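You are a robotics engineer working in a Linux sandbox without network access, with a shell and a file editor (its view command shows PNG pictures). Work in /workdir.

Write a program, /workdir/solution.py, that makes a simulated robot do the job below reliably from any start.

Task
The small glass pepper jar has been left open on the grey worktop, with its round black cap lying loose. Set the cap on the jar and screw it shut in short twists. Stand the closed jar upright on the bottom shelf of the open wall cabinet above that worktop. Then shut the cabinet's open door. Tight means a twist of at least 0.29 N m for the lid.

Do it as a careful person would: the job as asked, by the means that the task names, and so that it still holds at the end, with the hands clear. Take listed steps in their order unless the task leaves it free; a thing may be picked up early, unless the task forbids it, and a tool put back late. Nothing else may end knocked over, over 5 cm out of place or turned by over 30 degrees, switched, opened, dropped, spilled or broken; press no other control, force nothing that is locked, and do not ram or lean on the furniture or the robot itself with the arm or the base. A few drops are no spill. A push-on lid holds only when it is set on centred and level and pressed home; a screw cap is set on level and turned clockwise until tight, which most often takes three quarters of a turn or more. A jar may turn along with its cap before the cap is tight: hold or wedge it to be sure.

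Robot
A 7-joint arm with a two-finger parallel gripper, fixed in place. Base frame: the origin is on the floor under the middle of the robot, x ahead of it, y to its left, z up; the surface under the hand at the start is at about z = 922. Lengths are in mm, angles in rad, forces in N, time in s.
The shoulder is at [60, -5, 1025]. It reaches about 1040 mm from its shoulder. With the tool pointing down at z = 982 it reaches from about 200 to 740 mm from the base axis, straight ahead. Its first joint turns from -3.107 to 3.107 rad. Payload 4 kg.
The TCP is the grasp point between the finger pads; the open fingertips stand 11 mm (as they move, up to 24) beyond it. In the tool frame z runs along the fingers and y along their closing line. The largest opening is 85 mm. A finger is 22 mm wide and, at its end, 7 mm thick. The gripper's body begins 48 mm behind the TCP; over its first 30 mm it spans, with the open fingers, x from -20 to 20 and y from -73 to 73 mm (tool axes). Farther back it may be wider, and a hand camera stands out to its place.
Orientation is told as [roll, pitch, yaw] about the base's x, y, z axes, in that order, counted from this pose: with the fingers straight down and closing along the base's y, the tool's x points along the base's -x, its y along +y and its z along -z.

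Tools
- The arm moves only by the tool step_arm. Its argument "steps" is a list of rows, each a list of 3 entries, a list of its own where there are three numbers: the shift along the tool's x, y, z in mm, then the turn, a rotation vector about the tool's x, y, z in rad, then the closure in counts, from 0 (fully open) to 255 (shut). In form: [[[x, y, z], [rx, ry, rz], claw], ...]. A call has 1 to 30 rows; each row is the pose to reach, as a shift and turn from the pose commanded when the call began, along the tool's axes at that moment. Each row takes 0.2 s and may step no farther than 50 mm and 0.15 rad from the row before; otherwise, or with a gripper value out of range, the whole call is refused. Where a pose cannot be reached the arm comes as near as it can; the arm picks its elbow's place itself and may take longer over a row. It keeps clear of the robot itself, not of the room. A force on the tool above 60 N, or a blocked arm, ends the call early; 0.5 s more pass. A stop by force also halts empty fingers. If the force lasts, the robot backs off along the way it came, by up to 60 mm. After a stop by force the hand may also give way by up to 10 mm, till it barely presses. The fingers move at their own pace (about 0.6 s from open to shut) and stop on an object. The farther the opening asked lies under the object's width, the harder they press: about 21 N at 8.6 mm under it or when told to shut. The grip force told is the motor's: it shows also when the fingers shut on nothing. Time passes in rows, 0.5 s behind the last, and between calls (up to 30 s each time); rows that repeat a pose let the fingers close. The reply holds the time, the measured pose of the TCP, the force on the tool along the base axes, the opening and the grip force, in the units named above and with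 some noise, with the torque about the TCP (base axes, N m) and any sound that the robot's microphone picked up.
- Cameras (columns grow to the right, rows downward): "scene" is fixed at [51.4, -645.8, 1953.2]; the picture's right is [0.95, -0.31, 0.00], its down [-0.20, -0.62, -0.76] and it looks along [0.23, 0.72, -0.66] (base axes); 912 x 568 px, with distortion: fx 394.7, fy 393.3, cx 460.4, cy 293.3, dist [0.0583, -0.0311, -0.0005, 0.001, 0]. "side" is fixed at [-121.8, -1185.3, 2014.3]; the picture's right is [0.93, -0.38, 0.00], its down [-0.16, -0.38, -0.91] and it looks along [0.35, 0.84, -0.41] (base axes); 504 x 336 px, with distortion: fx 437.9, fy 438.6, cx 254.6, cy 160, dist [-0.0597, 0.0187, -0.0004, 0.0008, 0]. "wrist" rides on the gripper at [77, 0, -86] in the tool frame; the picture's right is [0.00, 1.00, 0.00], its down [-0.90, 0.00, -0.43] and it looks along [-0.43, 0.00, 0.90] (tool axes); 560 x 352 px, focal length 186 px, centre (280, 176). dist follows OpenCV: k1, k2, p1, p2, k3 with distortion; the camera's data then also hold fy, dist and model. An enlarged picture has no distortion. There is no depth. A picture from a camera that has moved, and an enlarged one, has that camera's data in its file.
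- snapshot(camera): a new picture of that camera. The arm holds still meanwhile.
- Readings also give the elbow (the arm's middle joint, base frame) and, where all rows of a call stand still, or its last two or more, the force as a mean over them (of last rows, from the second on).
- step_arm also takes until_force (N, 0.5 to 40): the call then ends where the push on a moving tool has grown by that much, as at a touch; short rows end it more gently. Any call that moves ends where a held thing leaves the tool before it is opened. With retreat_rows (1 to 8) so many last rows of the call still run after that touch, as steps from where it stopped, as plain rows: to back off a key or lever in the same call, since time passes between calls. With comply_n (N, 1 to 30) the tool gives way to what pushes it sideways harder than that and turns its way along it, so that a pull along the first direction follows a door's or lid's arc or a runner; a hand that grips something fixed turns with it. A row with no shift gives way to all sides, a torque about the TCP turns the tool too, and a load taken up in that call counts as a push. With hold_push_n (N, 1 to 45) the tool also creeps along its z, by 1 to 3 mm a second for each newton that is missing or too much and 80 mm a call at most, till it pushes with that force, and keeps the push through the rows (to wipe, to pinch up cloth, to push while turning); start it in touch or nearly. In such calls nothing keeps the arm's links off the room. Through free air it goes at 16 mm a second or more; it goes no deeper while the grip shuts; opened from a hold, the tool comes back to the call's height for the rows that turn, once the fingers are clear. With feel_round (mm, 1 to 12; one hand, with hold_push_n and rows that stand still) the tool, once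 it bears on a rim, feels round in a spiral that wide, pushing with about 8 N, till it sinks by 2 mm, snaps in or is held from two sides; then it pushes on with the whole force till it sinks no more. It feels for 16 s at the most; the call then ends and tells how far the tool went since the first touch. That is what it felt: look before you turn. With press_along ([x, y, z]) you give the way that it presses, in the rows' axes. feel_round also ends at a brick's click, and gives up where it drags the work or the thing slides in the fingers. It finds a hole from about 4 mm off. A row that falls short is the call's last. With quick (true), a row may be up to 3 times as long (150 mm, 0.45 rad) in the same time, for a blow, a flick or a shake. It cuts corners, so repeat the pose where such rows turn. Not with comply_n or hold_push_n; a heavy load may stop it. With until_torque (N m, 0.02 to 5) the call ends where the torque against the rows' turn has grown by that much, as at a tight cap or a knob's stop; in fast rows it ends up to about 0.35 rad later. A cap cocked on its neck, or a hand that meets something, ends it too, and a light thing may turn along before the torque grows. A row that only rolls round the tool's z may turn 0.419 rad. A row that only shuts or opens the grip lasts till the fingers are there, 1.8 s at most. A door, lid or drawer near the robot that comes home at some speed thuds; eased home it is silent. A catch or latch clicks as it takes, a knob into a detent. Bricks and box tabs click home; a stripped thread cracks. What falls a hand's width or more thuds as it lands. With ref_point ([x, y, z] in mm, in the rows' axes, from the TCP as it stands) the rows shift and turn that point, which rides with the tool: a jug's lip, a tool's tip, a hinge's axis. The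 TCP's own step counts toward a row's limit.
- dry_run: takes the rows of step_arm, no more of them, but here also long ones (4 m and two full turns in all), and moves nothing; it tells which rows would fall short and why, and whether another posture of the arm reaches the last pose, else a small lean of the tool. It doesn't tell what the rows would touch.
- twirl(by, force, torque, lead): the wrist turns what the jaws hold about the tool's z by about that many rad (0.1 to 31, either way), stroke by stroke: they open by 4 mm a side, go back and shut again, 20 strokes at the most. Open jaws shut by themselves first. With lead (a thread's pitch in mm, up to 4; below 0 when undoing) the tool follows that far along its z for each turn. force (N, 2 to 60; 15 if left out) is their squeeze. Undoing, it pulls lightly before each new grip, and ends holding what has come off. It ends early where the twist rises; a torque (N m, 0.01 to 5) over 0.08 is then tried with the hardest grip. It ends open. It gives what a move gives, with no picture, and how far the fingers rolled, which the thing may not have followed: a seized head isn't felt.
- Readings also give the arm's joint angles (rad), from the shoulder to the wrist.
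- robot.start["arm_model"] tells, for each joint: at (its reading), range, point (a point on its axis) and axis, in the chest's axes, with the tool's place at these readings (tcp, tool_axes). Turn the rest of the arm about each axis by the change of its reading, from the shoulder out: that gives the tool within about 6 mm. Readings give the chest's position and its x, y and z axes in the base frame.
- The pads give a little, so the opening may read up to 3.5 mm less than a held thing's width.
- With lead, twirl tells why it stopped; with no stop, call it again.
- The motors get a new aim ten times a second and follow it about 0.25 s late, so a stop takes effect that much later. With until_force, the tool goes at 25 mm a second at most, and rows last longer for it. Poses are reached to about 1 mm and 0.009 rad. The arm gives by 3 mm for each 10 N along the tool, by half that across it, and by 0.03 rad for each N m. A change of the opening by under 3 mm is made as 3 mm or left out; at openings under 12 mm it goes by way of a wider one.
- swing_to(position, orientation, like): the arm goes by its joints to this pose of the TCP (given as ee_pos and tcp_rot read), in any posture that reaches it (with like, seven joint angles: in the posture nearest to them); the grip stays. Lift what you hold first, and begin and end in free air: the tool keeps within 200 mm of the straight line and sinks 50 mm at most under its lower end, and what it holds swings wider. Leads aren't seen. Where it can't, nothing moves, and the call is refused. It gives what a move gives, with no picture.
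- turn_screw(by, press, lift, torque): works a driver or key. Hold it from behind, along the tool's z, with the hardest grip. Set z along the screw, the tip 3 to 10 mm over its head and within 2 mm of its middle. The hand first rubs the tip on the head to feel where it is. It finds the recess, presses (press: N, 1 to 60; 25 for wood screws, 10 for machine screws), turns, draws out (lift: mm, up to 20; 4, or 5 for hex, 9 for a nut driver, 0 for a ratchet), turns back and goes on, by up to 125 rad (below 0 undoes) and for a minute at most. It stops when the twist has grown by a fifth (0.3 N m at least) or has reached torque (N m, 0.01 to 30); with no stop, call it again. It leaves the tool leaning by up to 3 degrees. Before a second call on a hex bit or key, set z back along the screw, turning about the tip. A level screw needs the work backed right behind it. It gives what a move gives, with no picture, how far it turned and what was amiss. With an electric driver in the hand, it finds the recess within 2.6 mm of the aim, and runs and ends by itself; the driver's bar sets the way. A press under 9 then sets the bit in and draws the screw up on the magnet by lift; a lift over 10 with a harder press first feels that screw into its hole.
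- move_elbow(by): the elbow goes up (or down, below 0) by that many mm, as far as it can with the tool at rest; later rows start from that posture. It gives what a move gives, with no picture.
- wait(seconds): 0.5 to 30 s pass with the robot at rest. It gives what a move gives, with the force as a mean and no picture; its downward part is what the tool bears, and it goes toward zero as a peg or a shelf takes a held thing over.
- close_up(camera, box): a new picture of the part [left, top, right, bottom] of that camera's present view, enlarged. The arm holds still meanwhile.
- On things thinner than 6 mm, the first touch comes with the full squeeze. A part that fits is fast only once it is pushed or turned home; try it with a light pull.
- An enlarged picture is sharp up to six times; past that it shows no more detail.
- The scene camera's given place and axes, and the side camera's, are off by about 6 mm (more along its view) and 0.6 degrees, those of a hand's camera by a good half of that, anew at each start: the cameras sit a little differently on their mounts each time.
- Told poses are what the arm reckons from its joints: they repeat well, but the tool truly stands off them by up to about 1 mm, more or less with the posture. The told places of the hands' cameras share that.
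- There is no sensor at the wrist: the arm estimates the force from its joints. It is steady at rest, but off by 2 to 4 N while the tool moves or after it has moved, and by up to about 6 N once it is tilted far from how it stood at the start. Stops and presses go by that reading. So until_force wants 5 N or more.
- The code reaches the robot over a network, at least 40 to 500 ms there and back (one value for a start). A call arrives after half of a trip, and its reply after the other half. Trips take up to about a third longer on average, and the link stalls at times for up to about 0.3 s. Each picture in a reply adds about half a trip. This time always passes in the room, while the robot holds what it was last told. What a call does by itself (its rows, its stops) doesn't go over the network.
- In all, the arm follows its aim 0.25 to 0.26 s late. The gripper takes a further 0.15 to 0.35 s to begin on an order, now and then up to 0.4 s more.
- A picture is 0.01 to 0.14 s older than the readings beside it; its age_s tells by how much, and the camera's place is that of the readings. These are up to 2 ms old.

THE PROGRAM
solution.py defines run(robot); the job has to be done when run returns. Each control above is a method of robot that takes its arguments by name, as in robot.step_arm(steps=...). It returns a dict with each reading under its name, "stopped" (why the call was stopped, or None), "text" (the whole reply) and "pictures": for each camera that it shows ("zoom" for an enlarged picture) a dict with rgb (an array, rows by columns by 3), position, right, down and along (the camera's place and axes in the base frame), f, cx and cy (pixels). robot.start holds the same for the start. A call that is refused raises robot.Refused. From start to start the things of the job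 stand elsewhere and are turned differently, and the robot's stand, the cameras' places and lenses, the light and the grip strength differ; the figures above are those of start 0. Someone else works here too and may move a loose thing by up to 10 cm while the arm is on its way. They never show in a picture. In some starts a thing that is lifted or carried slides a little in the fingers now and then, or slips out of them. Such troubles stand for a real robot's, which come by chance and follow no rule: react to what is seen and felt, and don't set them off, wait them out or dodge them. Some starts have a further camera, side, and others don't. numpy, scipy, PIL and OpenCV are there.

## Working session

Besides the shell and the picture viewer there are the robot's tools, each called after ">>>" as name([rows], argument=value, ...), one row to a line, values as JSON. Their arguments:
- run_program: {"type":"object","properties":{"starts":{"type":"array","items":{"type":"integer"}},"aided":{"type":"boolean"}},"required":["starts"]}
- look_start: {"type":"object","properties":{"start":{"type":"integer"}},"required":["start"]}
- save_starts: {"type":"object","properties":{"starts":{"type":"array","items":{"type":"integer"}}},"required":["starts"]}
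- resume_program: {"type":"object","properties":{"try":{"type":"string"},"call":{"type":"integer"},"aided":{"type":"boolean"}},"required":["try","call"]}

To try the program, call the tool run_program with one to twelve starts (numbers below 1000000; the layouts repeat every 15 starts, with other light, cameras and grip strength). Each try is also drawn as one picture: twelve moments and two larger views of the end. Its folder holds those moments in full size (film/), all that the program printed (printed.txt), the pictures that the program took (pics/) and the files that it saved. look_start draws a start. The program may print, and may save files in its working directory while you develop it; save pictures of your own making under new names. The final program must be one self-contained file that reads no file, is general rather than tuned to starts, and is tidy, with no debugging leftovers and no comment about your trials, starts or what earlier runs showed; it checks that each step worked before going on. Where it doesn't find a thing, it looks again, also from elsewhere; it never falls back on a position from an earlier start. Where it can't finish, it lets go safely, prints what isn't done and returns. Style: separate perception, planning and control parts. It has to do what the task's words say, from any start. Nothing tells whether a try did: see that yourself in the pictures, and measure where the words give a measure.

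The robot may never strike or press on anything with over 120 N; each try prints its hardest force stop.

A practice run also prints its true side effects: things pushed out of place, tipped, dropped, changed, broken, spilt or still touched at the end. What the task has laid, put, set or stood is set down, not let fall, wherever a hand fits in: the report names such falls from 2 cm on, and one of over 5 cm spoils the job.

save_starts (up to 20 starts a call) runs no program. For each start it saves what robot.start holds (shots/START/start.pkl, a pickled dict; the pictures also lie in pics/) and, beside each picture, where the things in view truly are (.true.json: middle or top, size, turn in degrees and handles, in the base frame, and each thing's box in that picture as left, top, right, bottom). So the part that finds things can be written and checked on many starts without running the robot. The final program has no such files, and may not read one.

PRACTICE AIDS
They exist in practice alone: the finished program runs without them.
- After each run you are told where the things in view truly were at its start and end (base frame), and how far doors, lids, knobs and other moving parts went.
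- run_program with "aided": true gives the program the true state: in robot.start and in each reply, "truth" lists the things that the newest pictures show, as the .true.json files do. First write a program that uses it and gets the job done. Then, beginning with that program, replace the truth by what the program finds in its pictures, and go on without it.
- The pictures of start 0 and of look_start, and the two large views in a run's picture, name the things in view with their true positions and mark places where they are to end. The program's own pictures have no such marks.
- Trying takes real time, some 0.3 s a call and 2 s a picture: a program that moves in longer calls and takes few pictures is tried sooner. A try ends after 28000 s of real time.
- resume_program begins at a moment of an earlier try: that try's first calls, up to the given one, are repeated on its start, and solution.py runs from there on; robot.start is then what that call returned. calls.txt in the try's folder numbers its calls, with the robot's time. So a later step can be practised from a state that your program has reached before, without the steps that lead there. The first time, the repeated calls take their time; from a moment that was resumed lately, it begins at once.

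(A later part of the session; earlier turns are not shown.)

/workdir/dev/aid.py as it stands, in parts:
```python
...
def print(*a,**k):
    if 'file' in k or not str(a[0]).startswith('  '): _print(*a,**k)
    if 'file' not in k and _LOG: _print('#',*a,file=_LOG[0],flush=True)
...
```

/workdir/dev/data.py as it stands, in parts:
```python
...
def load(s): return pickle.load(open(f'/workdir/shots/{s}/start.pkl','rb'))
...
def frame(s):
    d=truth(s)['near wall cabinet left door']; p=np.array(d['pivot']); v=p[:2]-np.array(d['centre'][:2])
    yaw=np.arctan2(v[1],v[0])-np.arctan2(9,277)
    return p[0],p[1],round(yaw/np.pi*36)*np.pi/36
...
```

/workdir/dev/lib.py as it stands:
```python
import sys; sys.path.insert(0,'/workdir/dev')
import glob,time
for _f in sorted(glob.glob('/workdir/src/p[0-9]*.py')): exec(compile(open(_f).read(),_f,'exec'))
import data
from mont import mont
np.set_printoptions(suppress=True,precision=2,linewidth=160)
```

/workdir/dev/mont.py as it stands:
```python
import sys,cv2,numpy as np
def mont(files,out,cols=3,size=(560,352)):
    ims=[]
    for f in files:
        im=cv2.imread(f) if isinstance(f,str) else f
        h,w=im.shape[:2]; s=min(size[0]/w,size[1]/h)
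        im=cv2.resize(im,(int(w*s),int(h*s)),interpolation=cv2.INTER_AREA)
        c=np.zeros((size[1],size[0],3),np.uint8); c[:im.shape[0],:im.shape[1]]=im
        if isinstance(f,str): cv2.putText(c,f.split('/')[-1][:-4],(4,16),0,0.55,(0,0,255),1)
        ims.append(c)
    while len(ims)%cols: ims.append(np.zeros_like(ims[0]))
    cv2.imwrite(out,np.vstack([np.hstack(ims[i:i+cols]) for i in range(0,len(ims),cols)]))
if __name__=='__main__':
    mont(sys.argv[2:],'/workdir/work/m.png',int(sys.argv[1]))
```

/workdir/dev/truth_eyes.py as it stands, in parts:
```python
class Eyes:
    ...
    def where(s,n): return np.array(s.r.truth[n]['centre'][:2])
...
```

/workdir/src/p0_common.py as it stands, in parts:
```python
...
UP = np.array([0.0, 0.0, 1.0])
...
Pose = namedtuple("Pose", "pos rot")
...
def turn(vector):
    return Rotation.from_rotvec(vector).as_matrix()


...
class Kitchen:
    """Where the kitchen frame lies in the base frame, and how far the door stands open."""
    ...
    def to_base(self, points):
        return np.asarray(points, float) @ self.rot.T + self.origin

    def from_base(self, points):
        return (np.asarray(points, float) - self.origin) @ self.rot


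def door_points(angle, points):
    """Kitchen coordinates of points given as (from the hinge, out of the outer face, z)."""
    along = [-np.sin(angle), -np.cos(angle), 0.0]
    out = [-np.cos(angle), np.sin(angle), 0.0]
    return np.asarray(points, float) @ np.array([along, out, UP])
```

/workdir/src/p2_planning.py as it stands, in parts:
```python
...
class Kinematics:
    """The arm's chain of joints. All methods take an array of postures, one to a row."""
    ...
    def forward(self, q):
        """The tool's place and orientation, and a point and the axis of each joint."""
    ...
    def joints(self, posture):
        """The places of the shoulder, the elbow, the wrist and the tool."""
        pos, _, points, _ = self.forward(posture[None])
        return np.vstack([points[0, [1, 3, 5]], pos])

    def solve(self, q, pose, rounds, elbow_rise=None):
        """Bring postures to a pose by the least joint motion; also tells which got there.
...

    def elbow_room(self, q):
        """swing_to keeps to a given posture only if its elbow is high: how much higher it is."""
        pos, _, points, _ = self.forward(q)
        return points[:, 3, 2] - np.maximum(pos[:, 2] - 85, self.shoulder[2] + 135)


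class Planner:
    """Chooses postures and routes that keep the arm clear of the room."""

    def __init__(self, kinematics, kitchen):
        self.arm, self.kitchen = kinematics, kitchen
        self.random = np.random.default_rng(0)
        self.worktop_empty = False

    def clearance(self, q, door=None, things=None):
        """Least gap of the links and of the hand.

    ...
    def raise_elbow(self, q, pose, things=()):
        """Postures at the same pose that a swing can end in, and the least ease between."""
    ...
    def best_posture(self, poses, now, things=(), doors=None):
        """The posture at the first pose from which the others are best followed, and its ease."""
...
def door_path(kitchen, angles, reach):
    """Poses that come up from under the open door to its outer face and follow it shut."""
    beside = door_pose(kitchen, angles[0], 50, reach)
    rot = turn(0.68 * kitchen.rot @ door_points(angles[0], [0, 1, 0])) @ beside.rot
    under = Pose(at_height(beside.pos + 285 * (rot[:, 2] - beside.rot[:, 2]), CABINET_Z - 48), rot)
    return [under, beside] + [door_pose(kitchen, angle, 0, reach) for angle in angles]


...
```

```bash
cd /workdir && cat > /tmp/sw.py <<'E'
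import sys,re; sys.path.insert(0,'/workdir/dev')
from lib import *
arm=Kinematics(data.load(11))
rows=[]
for f in sorted(glob.glob('/workdir/runs/0[2345]*/log.txt')):
    prev=None
    for l in open(f):
        m=re.search(r' q \[(.*?)\]',l)
        if not m: continue
        q=np.array(m[1].split(),float); w=re.search(r'want \[(.*?)\]',l)
        if w and prev is not None and len(w[1].split())==7:
            w=np.array(w[1].split(),float)
            J=arm.joints(w); Jg=arm.joints(q)
            ax=(J[2]-J[0])/np.linalg.norm(J[2]-J[0]); e=J[1]-J[0]; e-=ax*(e@ax); u=UP-ax*ax[2]
            sw=np.arctan2(np.cross(u,e)@ax,u@e)
            path=arm.forward(np.linspace(prev,w,20))[0]
            rows.append((f.split('/')[-2],l.split()[0],np.linalg.norm(J[1]-Jg[1]),np.abs(q-w).max(),sw,J[1][2],J[2][2],J[3][2],Jg[1][2],min(path[0,2],path[-1,2])-path[:,2].min(),w,q))
        prev=q
print(len(rows))
for r in rows:
    if r[2]>15 or r[3]>0.25: print(r[0],r[1],'d %.0f dq %.2f sw %.2f elbow %.0f wrist %.0f tcp %.0f got elbow %.0f sink %.0f'%r[2:10],r[10],r[11][:3])
ok=np.array([r[2:10] for r in rows if r[2]<=15]); print('ok: swivel range',np.percentile(np.abs(ok[:,2]),[50,90,99,100]),'sink',ok[:,7].max())
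print('ok low elbows'); 
for r in sorted([r for r in rows if r[2]<=15],key=lambda r:r[5])[:25:2]: print(r[0],r[1],'d %.0f dq %.2f sw %.2f elbow %.0f wrist %.0f tcp %.0f got elbow %.0f sink %.0f'%r[2:10],r[10])
E
python3 /tmp/sw.py | cut -c1-220 | tail -50
```

```text
030_start107 224 d 16 dq 0.07 sw 0.89 elbow 1383 wrist 1452 tcp 1200 got elbow 1379 sink 0 [-2.67  0.56 -2.47  1.8   0.22  1.18  0.21] [-2.61  0.58 -2.47]
030_start107 226 d 17 dq 0.11 sw 0.29 elbow 1421 wrist 1488 tcp 1199 got elbow 1420 sink 0 [-2.16  0.35 -2.73  1.68  0.34  1.47 -0.55] [-2.05  0.36 -2.68]
030_start107 230 d 17 dq 0.04 sw 0.87 elbow 1319 wrist 1165 tcp 1103 got elbow 1331 sink 0 [-2.26  0.81 -1.36  2.15  2.27 -0.78 -1.02] [-2.26  0.77 -1.33]
030_start107 238 d 18 dq 0.07 sw 0.89 elbow 1383 wrist 1453 tcp 1201 got elbow 1379 sink 0 [-2.68  0.56 -2.48  1.8   0.22  1.18  0.21] [-2.61  0.58 -2.48]
030_start107 240 d 19 dq 0.11 sw 0.28 elbow 1422 wrist 1489 tcp 1200 got elbow 1420 sink 0 [-2.15  0.34 -2.72  1.67  0.34  1.47 -0.55] [-2.04  0.36 -2.67]
030_start107 252 d 16 dq 0.06 sw 0.89 elbow 1383 wrist 1453 tcp 1201 got elbow 1379 sink 0 [-2.68  0.56 -2.48  1.8   0.22  1.18  0.21] [-2.62  0.58 -2.48]
030_start107 254 d 17 dq 0.11 sw 0.30 elbow 1421 wrist 1490 tcp 1202 got elbow 1420 sink 0 [-2.16  0.35 -2.72  1.67  0.34  1.47 -0.55] [-2.05  0.36 -2.68]
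030_start109 231 d 86 dq 0.39 sw -0.74 elbow 1233 wrist 1069 tcp 1317 got elbow 1280 sink 0 [ 0.69  1.04  0.91  1.53 -1.21 -1.53  1.87] [0.5  0.91 0.52]
030_start111 2 d 17 dq 0.06 sw 0.73 elbow 1403 wrist 1463 tcp 1163 got elbow 1410 sink 0 [-1.45  0.47 -1.46  1.31  0.4   1.51 -0.68] [-1.44  0.43 -1.4 ]
030_start112 210 d 88 dq 0.42 sw -0.58 elbow 1276 wrist 1082 tcp 1140 got elbow 1310 sink 5 [ 0.62  0.92  0.77  1.63 -0.58 -0.85  0.92] [0.38 0.82 0.35]
034_start310 141 d 16 dq 0.06 sw 0.60 elbow 1418 wrist 1450 tcp 1198 got elbow 1413 sink 0 [-2.57  0.38 -2.14  1.68  0.04  1.11  0.48] [-2.51  0.41 -2.13]
034_start310 169 d 121 dq 0.59 sw -0.59 elbow 1273 wrist 1074 tcp 1124 got elbow 1314 sink 0 [ 0.63  0.93  0.78  1.66 -0.51 -0.86  0.87] [0.29 0.81 0.19]
034_start310 170 d 107 dq 0.47 sw -0.62 elbow 1252 wrist 1032 tcp 1144 got elbow 1295 sink 18 [ 0.85  0.99  0.78  1.76 -0.7  -1.15  1.3 ] [0.57 0.87 0.31]
034_start311 197 d 113 dq 0.48 sw -0.87 elbow 1229 wrist 1087 tcp 1296 got elbow 1296 sink 0 [ 0.78  1.05  1.08  1.63 -1.08 -1.2   1.16] [0.55 0.86 0.6 ]
034_start314 7 d 17 dq 0.05 sw 0.85 elbow 1387 wrist 1421 tcp 1131 got elbow 1395 sink 3 [-1.77  0.55 -1.69  1.53  0.33  1.38 -0.66] [-1.77  0.51 -1.64]
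034_start314 291 d 130 dq 0.57 sw -0.74 elbow 1226 wrist 1040 tcp 1224 got elbow 1288 sink 0 [ 0.98  1.06  0.9   1.65 -1.1  -1.26  1.57] [0.67 0.89 0.33]
043_start301 143 d 133 dq 0.57 sw -0.67 elbow 1237 wrist 1023 tcp 1197 got elbow 1292 sink 0 [ 0.54  1.03  0.83  1.77 -0.87 -1.34  1.22] [0.2  0.88 0.26]
043_start302 142 d 90 dq 0.40 sw -0.60 elbow 1248 wrist 1031 tcp 1188 got elbow 1285 sink 0 [ 0.85  1.    0.75  1.7  -0.69 -1.3   1.35] [0.62 0.9  0.35]
043_start302 143 d 139 dq 0.57 sw -0.85 elbow 1222 wrist 1053 tcp 1289 got elbow 1300 sink 0 [ 1.43  1.07  1.04  1.75 -1.17 -1.42  1.31] [1.13 0.85 0.47]
043_start302 144 d 112 dq 0.47 sw -0.81 elbow 1233 wrist 1069 tcp 1318 got elbow 1297 sink 4 [ 1.43  1.04  1.01  1.67 -1.15 -1.48  1.62] [1.19 0.86 0.54]
043_start302 145 d 107 dq 0.45 sw -0.81 elbow 1233 wrist 1069 tcp 1318 got elbow 1293 sink 9 [ 1.43  1.04  1.01  1.67 -1.15 -1.48  1.62] [1.2  0.87 0.56]
043_start303 6 d 21 dq 0.07 sw -0.78 elbow 1366 wrist 1312 tcp 1046 got elbow 1353 sink 0 [-2.13 -0.61 -1.74  1.65 -0.2   1.76 -1.49] [-2.11 -0.66 -1.67]
043_start303 7 d 23 dq 0.11 sw -0.44 elbow 1405 wrist 1213 tcp 1069 got elbow 1395 sink 1 [-2.01 -0.43 -2.09  2.05  0.48  1.57 -1.1 ] [-1.95 -0.48 -1.98]
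043_start303 8 d 20 dq 0.15 sw -0.22 elbow 1435 wrist 1211 tcp 1000 got elbow 1431 sink 0 [-2.46 -0.21 -2.26  2.24  0.51  1.32 -2.28] [-2.33 -0.25 -2.11]
043_start303 9 d 17 dq 0.11 sw 0.23 elbow 1438 wrist 1366 tcp 1079 got elbow 1436 sink 0 [-2.57  0.2  -2.16  1.92  0.56  1.26 -1.19] [-2.46  0.23 -2.09]
043_start304 144 d 106 dq 0.47 sw -0.79 elbow 1218 wrist 1048 tcp 1296 got elbow 1274 sink 0 [ 0.49  1.08  0.95  1.6  -1.   -1.48  1.85] [0.25 0.93 0.48]
043_start305 6 d 17 dq 0.05 sw 0.67 elbow 1412 wrist 1455 tcp 1155 got elbow 1418 sink 0 [-1.69  0.42 -1.6   1.44  0.33  1.47 -0.69] [-1.71  0.38 -1.56]
043_start305 146 d 83 dq 0.39 sw -0.58 elbow 1273 wrist 1072 tcp 1125 got elbow 1307 sink 0 [ 0.62  0.93  0.77  1.66 -0.53 -0.87  0.88] [0.4  0.83 0.38]
043_start305 147 d 238 dq 0.66 sw -0.87 elbow 1233 wrist 1070 tcp 1318 got elbow 1316 sink 0 [ 1.44  1.04  1.09  1.8  -1.12 -1.46  1.5 ] [0.78 0.8  0.44]
043_start307 6 d 17 dq 0.05 sw 0.70 elbow 1408 wrist 1452 tcp 1151 got elbow 1415 sink 0 [-1.64  0.44 -1.6   1.44  0.35  1.48 -0.72] [-1.64  0.4  -1.55]
043_start307 149 d 16 dq 0.05 sw 0.69 elbow 1409 wrist 1452 tcp 1201 got elbow 1404 sink 0 [-2.51  0.43 -2.18  1.69  0.14  1.11  0.36] [-2.46  0.46 -2.18]
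043_start308 172 d 109 dq 0.51 sw -0.74 elbow 1219 wrist 1046 tcp 1293 got elbow 1274 sink 0 [ 1.17  1.08  0.89  1.53 -0.93 -1.49  1.85] [0.92 0.93 0.38]
043_start309 130 d 16 dq 0.05 sw 0.69 elbow 1409 wrist 1453 tcp 1202 got elbow 1404 sink 0 [-2.49  0.43 -2.16  1.68  0.15  1.11  0.37] [-2.44  0.46 -2.16]
043_start309 158 d 78 dq 0.42 sw -0.55 elbow 1311 wrist 1145 tcp 1180 got elbow 1339 sink 3 [ 0.49  0.81  0.8   1.59 -0.42 -0.67  0.99] [0.26 0.72 0.38]
044_start310 6 d 17 dq 0.06 sw 0.66 elbow 1412 wrist 1448 tcp 1147 got elbow 1418 sink 0 [-1.67  0.42 -1.54  1.44  0.3   1.47 -0.65] [-1.67  0.38 -1.48]
ok: swivel range [0.32 0.94 1.39 1.43] sink 52.722566883795935
ok low elbows
029_start108 106 d 0 dq 0.01 sw 1.38 elbow 1183 wrist 1151 tcp 1105 got elbow 1183 sink 0 [ 0.79 -1.2   1.44  2.22  0.67  0.03  0.53]
029_start105 259 d 0 dq 0.01 sw 1.43 elbow 1183 wrist 1166 tcp 1105 got elbow 1183 sink 0 [-1.58  1.2  -1.77  2.22  0.98  0.13  0.18]
034_start310 145 d 0 dq 0.03 sw 1.41 elbow 1183 wrist 1164 tcp 1100 got elbow 1183 sink 0 [-2.13  1.2  -1.73  2.16  1.08  0.13  0.1 ]
043_start309 134 d 0 dq 0.03 sw 1.40 elbow 1183 wrist 1164 tcp 1103 got elbow 1183 sink 0 [-2.01  1.2  -1.72  2.14  1.08  0.12  0.1 ]
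030_start111 150 d 4 dq 0.01 sw 1.36 elbow 1187 wrist 1149 tcp 1103 got elbow 1191 sink 3 [-2.1   1.19 -1.66  2.17 -0.01  0.02  1.22]
030_start106 185 d 4 dq 0.01 sw 1.35 elbow 1187 wrist 1150 tcp 1105 got elbow 1191 sink 3 [-2.09  1.19 -1.65  2.14  0.    0.02  1.21]
043_start311 118 d 0 dq 0.09 sw 1.38 elbow 1191 wrist 1165 tcp 1104 got elbow 1191 sink 2 [-2.02  1.18 -1.71  2.15  0.91  0.1   0.26]
034_start313 128 d 4 dq 0.07 sw 1.38 elbow 1191 wrist 1165 tcp 1104 got elbow 1195 sink 20 [-2.13  1.18 -1.71  2.15  0.91  0.1   0.26]
043_start309 118 d 4 dq 0.06 sw 1.38 elbow 1191 wrist 1166 tcp 1107 got elbow 1195 sink 2 [-2.03  1.18 -1.71  2.14  0.9   0.1   0.27]
034_start314 265 d 0 dq 0.03 sw 1.36 elbow 1195 wrist 1167 tcp 1108 got elbow 1195 sink 0 [-2.04  1.17 -1.69  2.11  0.88  0.09  0.3 ]
034_start310 129 d 4 dq 0.15 sw 1.33 elbow 1206 wrist 1166 tcp 1106 got elbow 1210 sink 0 [-2.14  1.14 -1.68  2.15  0.41  0.07  0.75]
030_start110 133 d 4 dq 0.03 sw 1.32 elbow 1206 wrist 1165 tcp 1103 got elbow 1210 sink 4 [-2.03  1.14 -1.67  2.14  0.42  0.07  0.75]
043_start306 173 d 0 dq 0.00 sw -0.94 elbow 1225 wrist 1075 tcp 1260 got elbow 1225 sink 0 [ 1.22  1.06  1.18  1.87 -0.8  -1.18  1.2 ]
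```

```bash
cd /workdir && cat >> /tmp/sw.py <<'E'
print('------')
sel=[r for r in rows if r[10][0]>0.25 and r[10][2]>0.45 and r[0]>'029']
for r in sorted(sel,key=lambda r:(r[2]>40,r[10][3])):
    J=arm.joints(r[10]); print(r[0][:12],r[1].rjust(3),'d %3.0f sw %.2f el %.0f wr %.0f tcp'%(r[2],r[4],r[5],r[6]),J[3].round(0),r[10])
E
python3 /tmp/sw.py | sed -n '/------/,$p' | cut -c1-160 | head -90
```

```text
------
030_start113 159 d   0 sw -0.64 el 1234 wr 1073 tcp [ 621.  401. 1322.] [ 1.24  1.04  0.78  1.37 -1.06 -1.52  1.84]
043_start308 173 d   4 sw -0.73 el 1233 wr 1070 tcp [ 567.  408. 1320.] [ 1.4   1.04  0.89  1.5  -1.15 -1.52  1.82]
030_start114 155 d   4 sw -0.49 el 1283 wr 1096 tcp [ 870.   27. 1183.] [ 0.58  0.9   0.65  1.51 -0.68 -0.91  1.47]
030_start113 158 d   0 sw -0.64 el 1237 wr 1052 tcp [ 660.  312. 1269.] [ 1.2   1.03  0.79  1.52 -1.16 -1.45  1.86]
034_start312 292 d   3 sw -0.42 el 1277 wr 1070 tcp [ 783. -198. 1236.] [ 0.29  0.92  0.56  1.53 -0.85 -1.3   1.62]
034_start312 293 d   0 sw -0.76 el 1233 wr 1072 tcp [ 693.  -42. 1320.] [ 0.7   1.04  0.93  1.54 -1.2  -1.51  1.84]
043_start304 145 d   4 sw -0.77 el 1233 wr 1071 tcp [ 684.  -48. 1320.] [ 0.71  1.04  0.95  1.57 -1.21 -1.51  1.82]
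030_start106 211 d   4 sw -0.78 el 1275 wr 1145 tcp [ 673. -317. 1344.] [ 0.36  0.92  1.05  1.58 -1.03 -1.13  0.98]
034_start314 290 d   3 sw -0.36 el 1287 wr 1066 tcp [ 854.   75. 1067.] [ 0.6   0.89  0.49  1.59 -0.77 -0.79  1.34]
043_start304  26 d   2 sw -0.47 el 1410 wr 1345 tcp [ 517. -292. 1093.] [ 0.48  0.4   1.14  1.61  0.01  0.85 -0.44]
029_start105 280 d   3 sw -0.39 el 1274 wr 1042 tcp [ 858.   81. 1016.] [ 0.58  0.93  0.51  1.62 -0.59 -0.73  1.  ]
030_start110 156 d   5 sw -0.39 el 1280 wr 1052 tcp [ 851.    7. 1031.] [ 0.53  0.91  0.52  1.63 -0.72 -0.74  1.07]
034_start311 196 d   5 sw -0.45 el 1303 wr 1099 tcp [ 814. -151. 1130.] [ 0.44  0.84  0.63  1.63 -0.9  -0.82  1.03]
034_start311 198 d   8 sw -0.46 el 1273 wr 1053 tcp [ 759.   50. 1258.] [ 0.66  0.93  0.61  1.63 -0.84 -1.5   1.38]
043_start302  24 d   2 sw -0.06 el 1443 wr 1400 tcp [ 432. -150. 1121.] [ 0.38  0.09  0.48  1.63  0.41  1.33 -0.5 ]
030_start111 178 d   6 sw -0.80 el 1233 wr 1069 tcp [ 587.  301. 1318.] [ 1.35  1.04  0.99  1.64 -1.23 -1.51  1.8 ]
034_start311 199 d   0 sw -0.53 el 1266 wr 1050 tcp [ 734.  170. 1252.] [ 0.89  0.95  0.69  1.66 -0.88 -1.46  1.38]
043_start305 153 d   3 sw -0.50 el 1283 wr 1072 tcp [ 675.  260. 1272.] [ 1.1   0.9   0.68  1.66 -1.01 -1.47  1.57]
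043_start306 171 d   0 sw -0.48 el 1309 wr 1110 tcp [ 785. -281. 1084.] [ 0.26  0.82  0.69  1.66 -0.71 -0.59  0.68]
043_start311 146 d   4 sw -0.81 el 1233 wr 1071 tcp [ 617.  313. 1319.] [ 1.3   1.04  1.01  1.66 -1.07 -1.46  1.54]
034_start311   5 d   2 sw 0.61 el 1417 wr 1462 tcp [ 365.  -87. 1171.] [ 0.82 -0.38  0.9   1.67  0.11  1.42  1.7 ]
043_start302 146 d   4 sw -0.81 el 1233 wr 1069 tcp [ 568.  354. 1318.] [ 1.43  1.04  1.01  1.67 -1.15 -1.48  1.62]
043_start309   5 d   4 sw 0.59 el 1419 wr 1461 tcp [ 365.  -89. 1169.] [ 0.81 -0.37  0.91  1.67  0.1   1.42  1.71]
043_start311   5 d   0 sw 0.61 el 1417 wr 1462 tcp [ 365.  -87. 1171.] [ 0.82 -0.38  0.9   1.67  0.11  1.42  1.7 ]
029_start108 128 d   0 sw -0.82 el 1233 wr 1070 tcp [ 665. -139. 1318.] [ 0.6   1.04  1.02  1.68 -1.14 -1.47  1.62]
043_start311 144 d   6 sw -0.59 el 1248 wr 1032 tcp [ 809.  113. 1182.] [ 0.73  1.    0.74  1.68 -0.61 -1.28  1.26]
043_start304  12 d   4 sw -0.51 el 1399 wr 1303 tcp [ 534. -396. 1103.] [ 0.31  0.46  1.12  1.69  0.    0.45 -0.55]
043_start309 159 d   6 sw -0.62 el 1255 wr 1048 tcp [ 829.   88. 1119.] [ 0.78  0.98  0.79  1.69 -0.67 -0.95  1.31]
043_start307 179 d   0 sw -0.55 el 1252 wr 1027 tcp [ 798.   83. 1194.] [ 0.67  0.99  0.7   1.7  -0.61 -1.38  0.86]
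034_start313 154 d   0 sw -0.56 el 1252 wr 1027 tcp [ 795.   82. 1195.] [ 0.68  0.99  0.71  1.71 -0.62 -1.38  0.89]
034_start310 171 d   8 sw -0.49 el 1256 wr 1017 tcp [ 769.   54. 1189.] [ 0.68  0.98  0.62  1.72 -0.81 -1.44  1.58]
043_start302   5 d   0 sw 0.77 el 1402 wr 1455 tcp [ 348.  -90. 1165.] [ 0.85 -0.47  0.85  1.72  0.19  1.42  1.59]
043_start306 172 d   0 sw -0.66 el 1276 wr 1086 tcp [ 755. -287. 1146.] [ 0.38  0.92  0.88  1.72 -0.79 -0.83  0.72]
043_start311 145 d   0 sw -0.85 el 1222 wr 1055 tcp [ 628.  291. 1290.] [ 1.31  1.07  1.04  1.73 -1.09 -1.4   1.31]
029_start105 161 d   4 sw 0.57 el 1417 wr 1450 tcp [ 389. -181. 1197.] [ 0.38 -0.38  0.8   1.74  0.01  1.11  0.46]
034_start300 154 d   4 sw 0.53 el 1419 wr 1453 tcp [ 386. -175. 1201.] [ 0.3  -0.37  0.75  1.74 -0.04  1.12  0.51]
034_start300 169 d   5 sw 0.58 el 1416 wr 1451 tcp [ 388. -181. 1199.] [ 0.38 -0.39  0.79  1.74  0.02  1.11  0.45]
034_start300 174 d   0 sw 0.56 el 1417 wr 1451 tcp [ 387. -182. 1200.] [ 0.34 -0.38  0.78  1.74 -0.01  1.11  0.48]
034_start300 179 d   0 sw 0.58 el 1416 wr 1451 tcp [ 388. -181. 1199.] [ 0.38 -0.39  0.79  1.74  0.02  1.11  0.46]
034_start300 184 d   0 sw 0.56 el 1417 wr 1451 tcp [ 386. -185. 1199.] [ 0.35 -0.38  0.79  1.74 -0.    1.11  0.48]
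034_start300 189 d   0 sw 0.58 el 1416 wr 1451 tcp [ 388. -181. 1199.] [ 0.38 -0.39  0.79  1.74  0.02  1.11  0.45]
034_start300 194 d   4 sw 0.56 el 1417 wr 1451 tcp [ 387. -183. 1199.] [ 0.35 -0.38  0.79  1.74 -0.01  1.11  0.48]
034_start300 199 d   2 sw 0.59 el 1416 wr 1450 tcp [ 388. -182. 1199.] [ 0.38 -0.39  0.8   1.74  0.01  1.11  0.47]
034_start300 204 d   2 sw 0.56 el 1417 wr 1451 tcp [ 388. -182. 1199.] [ 0.36 -0.38  0.79  1.74 -0.    1.11  0.48]
043_start305 154 d   4 sw -0.84 el 1233 wr 1068 tcp [ 573.  317. 1316.] [ 1.42  1.04  1.05  1.74 -1.16 -1.47  1.6 ]
030_start112 211 d   3 sw -0.58 el 1255 wr 1030 tcp [ 776.   92. 1170.] [ 0.81  0.98  0.74  1.76 -0.8  -1.26  1.33]
034_start314 293 d   4 sw -0.85 el 1233 wr 1068 tcp [ 569.  320. 1316.] [ 1.43  1.04  1.06  1.76 -1.14 -1.47  1.56]
043_start303 229 d   0 sw -0.85 el 1233 wr 1070 tcp [ 649. -141. 1319.] [ 0.63  1.04  1.07  1.76 -1.12 -1.46  1.52]
029_start108 127 d   4 sw -0.85 el 1268 wr 1123 tcp [ 710. -174. 1320.] [ 0.62  0.94  1.15  1.78 -0.82 -1.16  1.31]
030_start106 210 d   4 sw -0.60 el 1335 wr 1163 tcp [ 673. -351. 1253.] [ 0.35  0.73  0.95  1.78 -0.8  -0.86  1.14]
030_start112 212 d   0 sw -0.86 el 1233 wr 1070 tcp [ 570.  313. 1318.] [ 1.43  1.04  1.08  1.78 -1.13 -1.46  1.51]
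034_start311 200 d   0 sw -0.86 el 1233 wr 1070 tcp [ 570.  313. 1318.] [ 1.43  1.04  1.08  1.78 -1.13 -1.46  1.52]
029_start105 281 d   4 sw -0.87 el 1233 wr 1071 tcp [ 566.  312. 1320.] [ 1.44  1.04  1.09  1.79 -1.13 -1.46  1.51]
030_start106 209 d   4 sw -0.54 el 1362 wr 1200 tcp [ 664. -359. 1255.] [ 0.36  0.63  0.96  1.79 -0.77 -0.72  1.09]
043_start303 228 d   4 sw -0.81 el 1278 wr 1126 tcp [ 705. -176. 1268.] [ 0.72  0.91  1.12  1.79 -1.04 -0.97  1.22]
043_start309 160 d   6 sw -0.86 el 1233 wr 1069 tcp [ 565.  312. 1318.] [ 1.44  1.04  1.08  1.79 -1.14 -1.47  1.53]
030_start106 207 d   2 sw -0.47 el 1385 wr 1231 tcp [ 654. -366. 1250.] [ 0.35  0.53  0.95  1.8  -0.74 -0.58  1.04]
034_start310 172 d   6 sw -0.87 el 1233 wr 1070 tcp [ 566.  309. 1318.] [ 1.44  1.04  1.09  1.8  -1.13 -1.46  1.5 ]
043_start307 180 d   0 sw -0.87 el 1233 wr 1070 tcp [ 570.  304. 1318.] [ 1.43  1.04  1.09  1.8  -1.13 -1.46  1.49]
030_start114 156 d   6 sw -0.87 el 1233 wr 1071 tcp [ 734.  162. 1212.] [ 1.15  1.04  1.1   1.81 -0.93 -1.01  1.47]
030_start114 157 d   0 sw -0.87 el 1233 wr 1071 tcp [ 566.  304. 1320.] [ 1.44  1.04  1.1   1.81 -1.13 -1.46  1.49]
034_start313 155 d   4 sw -0.87 el 1233 wr 1068 tcp [ 570.  304. 1316.] [ 1.43  1.04  1.09  1.81 -1.12 -1.46  1.49]
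030_start110 157 d   6 sw -0.87 el 1233 wr 1069 tcp [ 569.  299. 1318.] [ 1.43  1.04  1.1   1.82 -1.12 -1.46  1.46]
043_start303 226 d   4 sw -0.74 el 1323 wr 1176 tcp [ 731. -156. 1184.] [ 0.81  0.77  1.15  1.82 -0.97 -0.5   0.94]
029_start107  34 d   2 sw 0.82 el 1387 wr 1451 tcp [ 337. -145. 1199.] [ 0.3  -0.54  0.58  1.83  0.12  1.17  0.29]
029_start107  71 d   5 sw 0.79 el 1389 wr 1450 tcp [ 340. -141. 1197.] [ 0.31 -0.53  0.58  1.83  0.12  1.17  0.29]
030_start113   4 d   8 sw 0.56 el 1403 wr 1452 tcp [ 386.  -86. 1201.] [ 0.43 -0.46  0.47  1.83  0.19  1.1   0.02]
043_start301 144 d   6 sw -0.62 el 1255 wr 1031 tcp [ 710.  108. 1249.] [ 0.84  0.98  0.8   1.83 -0.79 -1.58  1.43]
029_start107  93 d   4 sw 0.77 el 1389 wr 1451 tcp [ 337. -132. 1198.] [ 0.26 -0.53  0.53  1.84  0.1   1.17  0.29]
043_start306 173 d   0 sw -0.94 el 1225 wr 1075 tcp [ 695.  219. 1260.] [ 1.22  1.06  1.18  1.87 -0.8  -1.18  1.2 ]
029_start108 125 d   5 sw -0.84 el 1301 wr 1164 tcp [ 713. -229. 1276.] [ 0.63  0.84  1.26  1.88 -0.5  -0.86  1.02]
030_start111 174 d   4 sw -0.29 el 1390 wr 1182 tcp [ 609.  357. 1212.] [ 1.37  0.51  0.6   1.89 -1.03 -0.94  1.79]
030_start111 176 d   0 sw -0.46 el 1346 wr 1126 tcp [ 619.  282. 1213.] [ 1.4   0.69  0.76  1.91 -1.14 -1.13  1.78]
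043_start301 145 d   4 sw -0.90 el 1236 wr 1072 tcp [ 564.  261. 1322.] [ 1.42  1.03  1.15  1.92 -1.08 -1.47  1.35]
043_start306 174 d   0 sw -0.90 el 1236 wr 1072 tcp [ 564.  261. 1322.] [ 1.42  1.03  1.15  1.92 -1.08 -1.47  1.36]
030_start106 213 d   9 sw -0.91 el 1236 wr 1074 tcp [ 560.  261. 1324.] [ 1.43  1.03  1.16  1.93 -1.08 -1.47  1.34]
030_start111 177 d   0 sw -0.66 el 1292 wr 1082 tcp [ 592.  223. 1245.] [ 1.43  0.87  0.93  1.93 -1.26 -1.31  1.78]
043_start303 223 d   4 sw -0.47 el 1422 wr 1318 tcp [ 512. -316. 1165.] [1.01 0.32 1.69 1.96 0.27 0.23 0.04]
030_start106 212 d   6 sw -0.84 el 1244 wr 1058 tcp [ 624.  226. 1259.] [ 1.33  1.01  1.09  1.99 -0.95 -1.34  1.49]
029_start108 124 d   0 sw -0.78 el 1356 wr 1216 tcp [ 545. -358. 1133.] [ 0.66  0.65  1.5   2.09  0.14 -0.26  0.41]
043_start303 224 d   1 sw -0.32 el 1426 wr 1241 tcp [ 616. -259. 1197.] [ 0.67  0.29  1.12  2.09 -0.39 -0.48  0.34]
043_start303 225 d   5 sw -0.59 el 1380 wr 1183 tcp [ 581. -227. 1081.] [ 0.86  0.55  1.25  2.17 -0.81 -0.33  0.62]
029_start108 106 d   0 sw 1.38 el 1183 wr 1151 tcp [ 408. -358. 1105.] [ 0.79 -1.2   1.44  2.22  0.67  0.03  0.53]
043_start303 201 d   4 sw 1.38 el 1183 wr 1149 tcp [ 412. -348. 1102.] [ 0.8  -1.2   1.44  2.23  0.69  0.03  0.51]
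030_start109 231 d  86 sw -0.74 el 1233 wr 1069 tcp [ 691.  -44. 1317.] [ 0.69  1.04  0.91  1.53 -1.21 -1.53  1.87]
043_start308 172 d 109 sw -0.74 el 1219 wr 1046 tcp [ 662.  352. 1293.] [ 1.17  1.08  0.89  1.53 -0.93 -1.49  1.85]
043_start309 158 d  78 sw -0.55 el 1311 wr 1145 tcp [ 859.  -94. 1180.] [ 0.49  0.81  0.8   1.59 -0.42 -0.67  0.99]
043_start304 144 d 106 sw -0.79 el 1218 wr 1048 tcp [ 716. -146. 1296.] [ 0.49  1.08  0.95  1.6  -1.   -1.48  1.85]
030_start112 210 d  88 sw -0.58 el 1276 wr 1082 tcp [ 855.   -0. 1140.] [ 0.62  0.92  0.77  1.63 -0.58 -0.85  0.92]
```

```bash
cd /workdir && cat > dev/w6.py <<'E'
from lib import *
def path2(kitchen,angles,reach,back,low,turnback=0.0):
    P=door_path(kitchen,angles,reach); out=kitchen.rot@door_points(angles[0],[0,1,0])
    return [Pose(P[0].pos-back*out-low*UP,turn(-turnback*UP)@P[0].rot)]+P
seen=set()
for s in range(15):
    fr=data.frame(s)
    if tuple(np.round(fr[:2],-1)) in seen: continue
    seen.add(tuple(np.round(fr[:2],-1)))
    arm=Kinematics(data.load(s)); k=Kitchen(*fr); pl=Planner(arm,k); pl.worktop_empty=True
    now=np.array([-1.83,0.19,-1.92,1.39,0.3,0.45,-0.11]); angles=list(np.linspace(k.door,0,10))
    print('layout',s,k.from_base(arm.shoulder))
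    for back,low,tb in ((0,0,0),(250,0,0),(350,0,0),(350,0,0.5),(450,0,0.6),(350,80,0.5)):
        out=[]
        for reach in (390,340,290):
            P=path2(k,angles,reach,back,low,tb)
            q,e=pl.best_posture(P,now,doors=angles[:1]*3+angles)
            qq=pl.raise_elbow(q[None],P[0])[0]; c=[]
            for i in range(6):
                c.append(pl.clearance(qq,things=())[0][0]); qq,_=arm.solve(qq,P[0],1,np.array([20.])); qq,_=arm.solve(qq,P[0],2)
            out.append('e %.2f elbow %s stray %.0f'%(e,k.from_base(arm.joints(q)[1]).round(0),min(c)))
        print('  ',back,low,tb,' | '.join(out))
E
python3 dev/w6.py
```

```text
layout 0 [-665.3 -245.9 1024.8]
   0 0 0 e 0.52 elbow [-663.  126. 1222.] stray -11 | e 0.82 elbow [-630.  144. 1179.] stray -18 | e 0.89 elbow [-585.  143. 1165.] stray -7
   250 0 0 e 0.51 elbow [-509.   74. 1249.] stray -35 | e 0.87 elbow [-484.   74. 1230.] stray -23 | e 0.89 elbow [-458.   66. 1216.] stray -9
   350 0 0 e 0.36 elbow [-412.   -7. 1262.] stray 3 | e 0.86 elbow [-399.   12. 1225.] stray 10 | e 0.89 elbow [-385.   12. 1204.] stray 22
   350 0 0.5 e 0.46 elbow [-475.   59. 1244.] stray -22 | e 0.78 elbow [-451.   87. 1168.] stray -9 | e 0.89 elbow [-427.   58. 1194.] stray 5
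   450 0 0.6 e 0.45 elbow [-394.   20. 1205.] stray 11 | e 0.81 elbow [-380.   22. 1181.] stray 23 | e 0.89 elbow [-364.   16. 1158.] stray 37
   350 80 0.5 e 0.29 elbow [-434.   77. 1164.] stray 15 | e 0.22 elbow [-414.   58. 1173.] stray 14 | e 0.28 elbow [-398.   51. 1157.] stray 14
layout 1 [-714.9 -195.9 1024.6]
   0 0 0 e 0.91 elbow [-660.  181. 1204.] stray 13 | e 0.89 elbow [-618.  179. 1188.] stray -10 | e 0.89 elbow [-577.  174. 1170.] stray -4
   250 0 0 e 0.91 elbow [-489.  113. 1200.] stray -25 | e 0.89 elbow [-472.   91. 1213.] stray -22 | e 0.89 elbow [-451.   81. 1199.] stray -4
   350 0 0 e 0.78 elbow [-394.   50. 1144.] stray 5 | e 0.89 elbow [-402.   22. 1204.] stray 15 | e 0.89 elbow [-393.   12. 1198.] stray 28
   350 0 0.5 e 0.91 elbow [-461.   98. 1187.] stray -21 | e 0.89 elbow [-442.   92. 1165.] stray -4 | e 0.89 elbow [-425.   61. 1190.] stray 13
   450 0 0.6 e 0.91 elbow [-399.   24. 1195.] stray 16 | e 0.89 elbow [-387.   23. 1172.] stray 29 | e 0.89 elbow [-373.   15. 1149.] stray 47
   350 80 0.5 e 0.29 elbow [-431.   93. 1138.] stray 15 | e 0.26 elbow [-415.   63. 1166.] stray 14 | e 0.28 elbow [-401.   56. 1147.] stray 14
layout 2 [-615.1 -296.1 1024.8]
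   0 0 0 e 0.12 elbow [-653.   64. 1239.] stray -24 | e 0.36 elbow [-634.   95. 1181.] stray -17 | e 0.76 elbow [-586.   96. 1174.] stray -0
   250 0 0 e 0.06 elbow [-532.   23. 1287.] stray -29 | e 0.37 elbow [-510.   61. 1221.] stray -20 | e 0.76 elbow [-476.   56. 1209.] stray -7Traceback (most recent call last):
  File "/workdir/dev/w6.py", line 18, in <module>
    qq=pl.raise_elbow(q[None],P[0])[0]; c=[]
                      ~^^^^^^
TypeError: 'NoneType' object is not subscriptable
```

```bash
cd /workdir && cp -r src work/src_before_brisk && python3 - <<'E'
import re
p='src/p2_planning.py'; s=open(p).read()
old=s[s.index("    def elbow_room(self, q):"):s.index("class Planner:")]
new='''    def elbow_room(self, q):
        """swing_to keeps to a given posture only if its elbow is high: how much higher it is.

        An elbow that leans to the left has to be almost as high as it can get.
        """
        pos, _, points, _ = self.forward(q)
        axis, elbow = points[:, 5] - points[:, 1], points[:, 3] - points[:, 1]
        axis /= np.linalg.norm(axis, axis=1, keepdims=True)
        spoke = elbow - axis * (elbow * axis).sum(1, keepdims=True)
        sag = np.linalg.norm(spoke, axis=1) * np.linalg.norm(axis[:, :2], axis=1) - spoke[:, 2]
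        left = np.cross(axis, spoke)[:, 2] > 0
        room = points[:, 3, 2] - np.maximum(pos[:, 2] - 85, self.shoulder[2] + 135)
        return np.minimum(room, np.where(left, 20 - sag, np.inf))


'''
open(p,'w').write(s.replace(old,new))
E
cat > dev/w6.py <<'E'
from lib import *
import itertools
seen={}
for s in range(15): seen.setdefault(tuple(np.round(data.frame(s)[:2],-1)),s)
res={}
for s in seen.values():
    fr=data.frame(s)
    arm=Kinematics(data.load(s)); k=Kitchen(*fr); pl=Planner(arm,k); pl.worktop_empty=True
    now=np.array([-1.83,0.19,-1.92,1.39,0.3,0.45,-0.11]); angles=list(np.linspace(k.door,0,10))
    print('layout',s,k.from_base(arm.shoulder),k.from_base(door_path(k,angles,290)[0].pos))
    for x,y,z,tb in itertools.product((-60,40),(-250,-400),(1240,1310),(0.3,0.8)):
        P=door_path(k,angles,290); P=[Pose(k.to_base([x,y,z]),turn(-tb*UP)@P[0].rot)]+P
        q,e=pl.best_posture(P,now,doors=angles[:1]*3+angles)
        res.setdefault((x,y,z,tb),[]).append(e)
for key,v in res.items(): print(key,np.array(v))
E
time python3 dev/w6.py
```

```text
layout 0 [-665.3 -245.9 1024.8] [-107.72   63.13 1320.  ]
layout 1 [-714.9 -195.9 1024.6] [-107.72   63.13 1320.  ]
layout 2 [-615.1 -296.1 1024.8] [-107.72   63.13 1320.  ]
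layout 3 [-732.56 -253.14 1024.8 ] [-107.72   63.13 1320.  ]
layout 4 [-682.99 -353.48 1024.7 ] [-107.72   63.13 1320.  ]
layout 8 [-665.2 -346.1 1024.7] [-107.72   63.13 1320.  ]
(-60, -250, 1240, 0.3) [0.28 0.28 0.27 0.28 0.28 0.28]
(-60, -250, 1240, 0.8) [0.28 0.28 0.28 0.28 0.28 0.28]
(-60, -250, 1310, 0.3) [0.4  0.54 0.33 0.89 0.89 0.89]
(-60, -250, 1310, 0.8) [0.68 0.81 0.58 0.89 0.89 0.89]
(-60, -400, 1240, 0.3) [ 0.28  0.28 -0.12  0.28  0.28  0.28]
(-60, -400, 1240, 0.8) [0.28 0.28 0.28 0.28 0.28 0.28]
(-60, -400, 1310, 0.3) [0.86 0.89 0.48 0.89 0.89 0.89]
(-60, -400, 1310, 0.8) [0.89 0.89 0.8  0.89 0.89 0.89]
(40, -250, 1240, 0.3) [0.28 0.28 0.28 0.28 0.28 0.28]
(40, -250, 1240, 0.8) [ 0.28  0.28  0.28 -1.    0.28  0.28]
(40, -250, 1310, 0.3) [0.89 0.89 0.81 0.89 0.89 0.89]
(40, -250, 1310, 0.8) [ 0.89 -1.    0.82 -1.   -1.   -1.  ]
(40, -400, 1240, 0.3) [0.28 0.28 0.28 0.28 0.28 0.28]
(40, -400, 1240, 0.8) [0.28 0.28 0.28 0.28 0.28 0.28]
(40, -400, 1310, 0.3) [0.89 0.89 0.77 0.89 0.89 0.89]
(40, -400, 1310, 0.8) [ 0.89 -1.    0.75 -1.    0.89  0.89]
real	0m31.454s
user	0m30.033s
sys	0m0.880s
```

```bash
cd /workdir && cat > dev/w6.py <<'E'
from lib import *
seen={}
for s in range(15): seen.setdefault(tuple(np.round(data.frame(s)[:2],-1)),s)
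for door in (1.72,1.57,1.3,1.0,0.6,0.3,0.06):
  line=[]
  for s in seen.values():
    fr=data.frame(s)
    arm=Kinematics(data.load(s)); k=Kitchen(*fr,door=door); pl=Planner(arm,k); pl.worktop_empty=True
    now=np.array([-1.83,0.19,-1.92,1.39,0.3,0.45,-0.11]); angles=list(np.linspace(k.door,0,10))
    E=[]
    for inside in (1,0):
        best=-1
        for reach in (340,290):
            P=door_path(k,angles,reach); P=[Pose(k.to_base([-60,-400,1310]),turn(-0.8*UP)@P[0].rot) if inside else P[0]]+P
            q,e=pl.best_posture(P,now,doors=angles[:1]*3+angles); best=max(best,e)
            if inside and door==1.57 and reach==290:
                qr=pl.raise_elbow(q[None],P[0])[0][0]
                print(s,q,k.from_base(arm.joints(q)[1]).round(0),'raised',k.from_base(arm.joints(qr)[1]).round(0))
        E.append(best)
    line.append('%.2f/%.2f'%tuple(E))
  print(door,*line)
E
time python3 dev/w6.py
```

```text
1.72 0.36/0.36 0.36/0.36 0.36/0.36 0.36/0.36 0.36/0.36 0.36/0.36
0 [ 0.66  1.23  1.3   1.69 -1.27 -1.23  1.47] [-344.   -9. 1158.] raised [-354. -133. 1284.]
1 [ 0.5   1.28  1.31  1.48 -1.29 -1.16  1.5 ] [-355.  -10. 1138.] raised [-373. -122. 1259.]
2 [ 0.82  1.19  1.3   1.86 -1.29 -1.29  1.47] [-341.  -15. 1176.] raised [-337. -146. 1303.]
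3 [-0.21  1.27  1.26  1.42 -1.35 -1.19  1.66] [-388.  -43. 1144.] raised [-394. -148. 1251.]
4 [ 0.05  1.29  1.35  1.58 -1.47 -1.18  1.74] [-404.  -58. 1135.] raised [-389. -180. 1270.]
8 [ 0.85  1.26  1.33  1.65 -1.43 -1.21  1.69] [-392.  -50. 1147.] raised [-378. -174. 1280.]
1.57 0.89/0.62 0.89/0.89 0.80/0.36 0.89/0.89 0.89/0.89 0.89/0.89
1.3 0.30/1.00 0.78/1.00 0.10/0.75 0.93/1.00 0.78/1.00 0.61/1.00
1.0 0.77/0.81 1.00/0.86 0.28/0.75 1.00/1.00 0.64/1.00 0.56/1.00
0.6 1.00/0.09 1.00/0.22 0.71/0.09 1.00/0.63 1.00/0.83 1.00/0.68
0.3 0.16/1.00 0.87/1.00 -0.02/0.25 1.00/1.00 0.96/0.19 0.74/0.08
0.06 1.00/1.00 1.00/1.00 0.87/1.00 1.00/1.00 0.95/1.00 0.85/1.00
real	0m40.259s
user	0m39.295s
sys	0m0.814s
```

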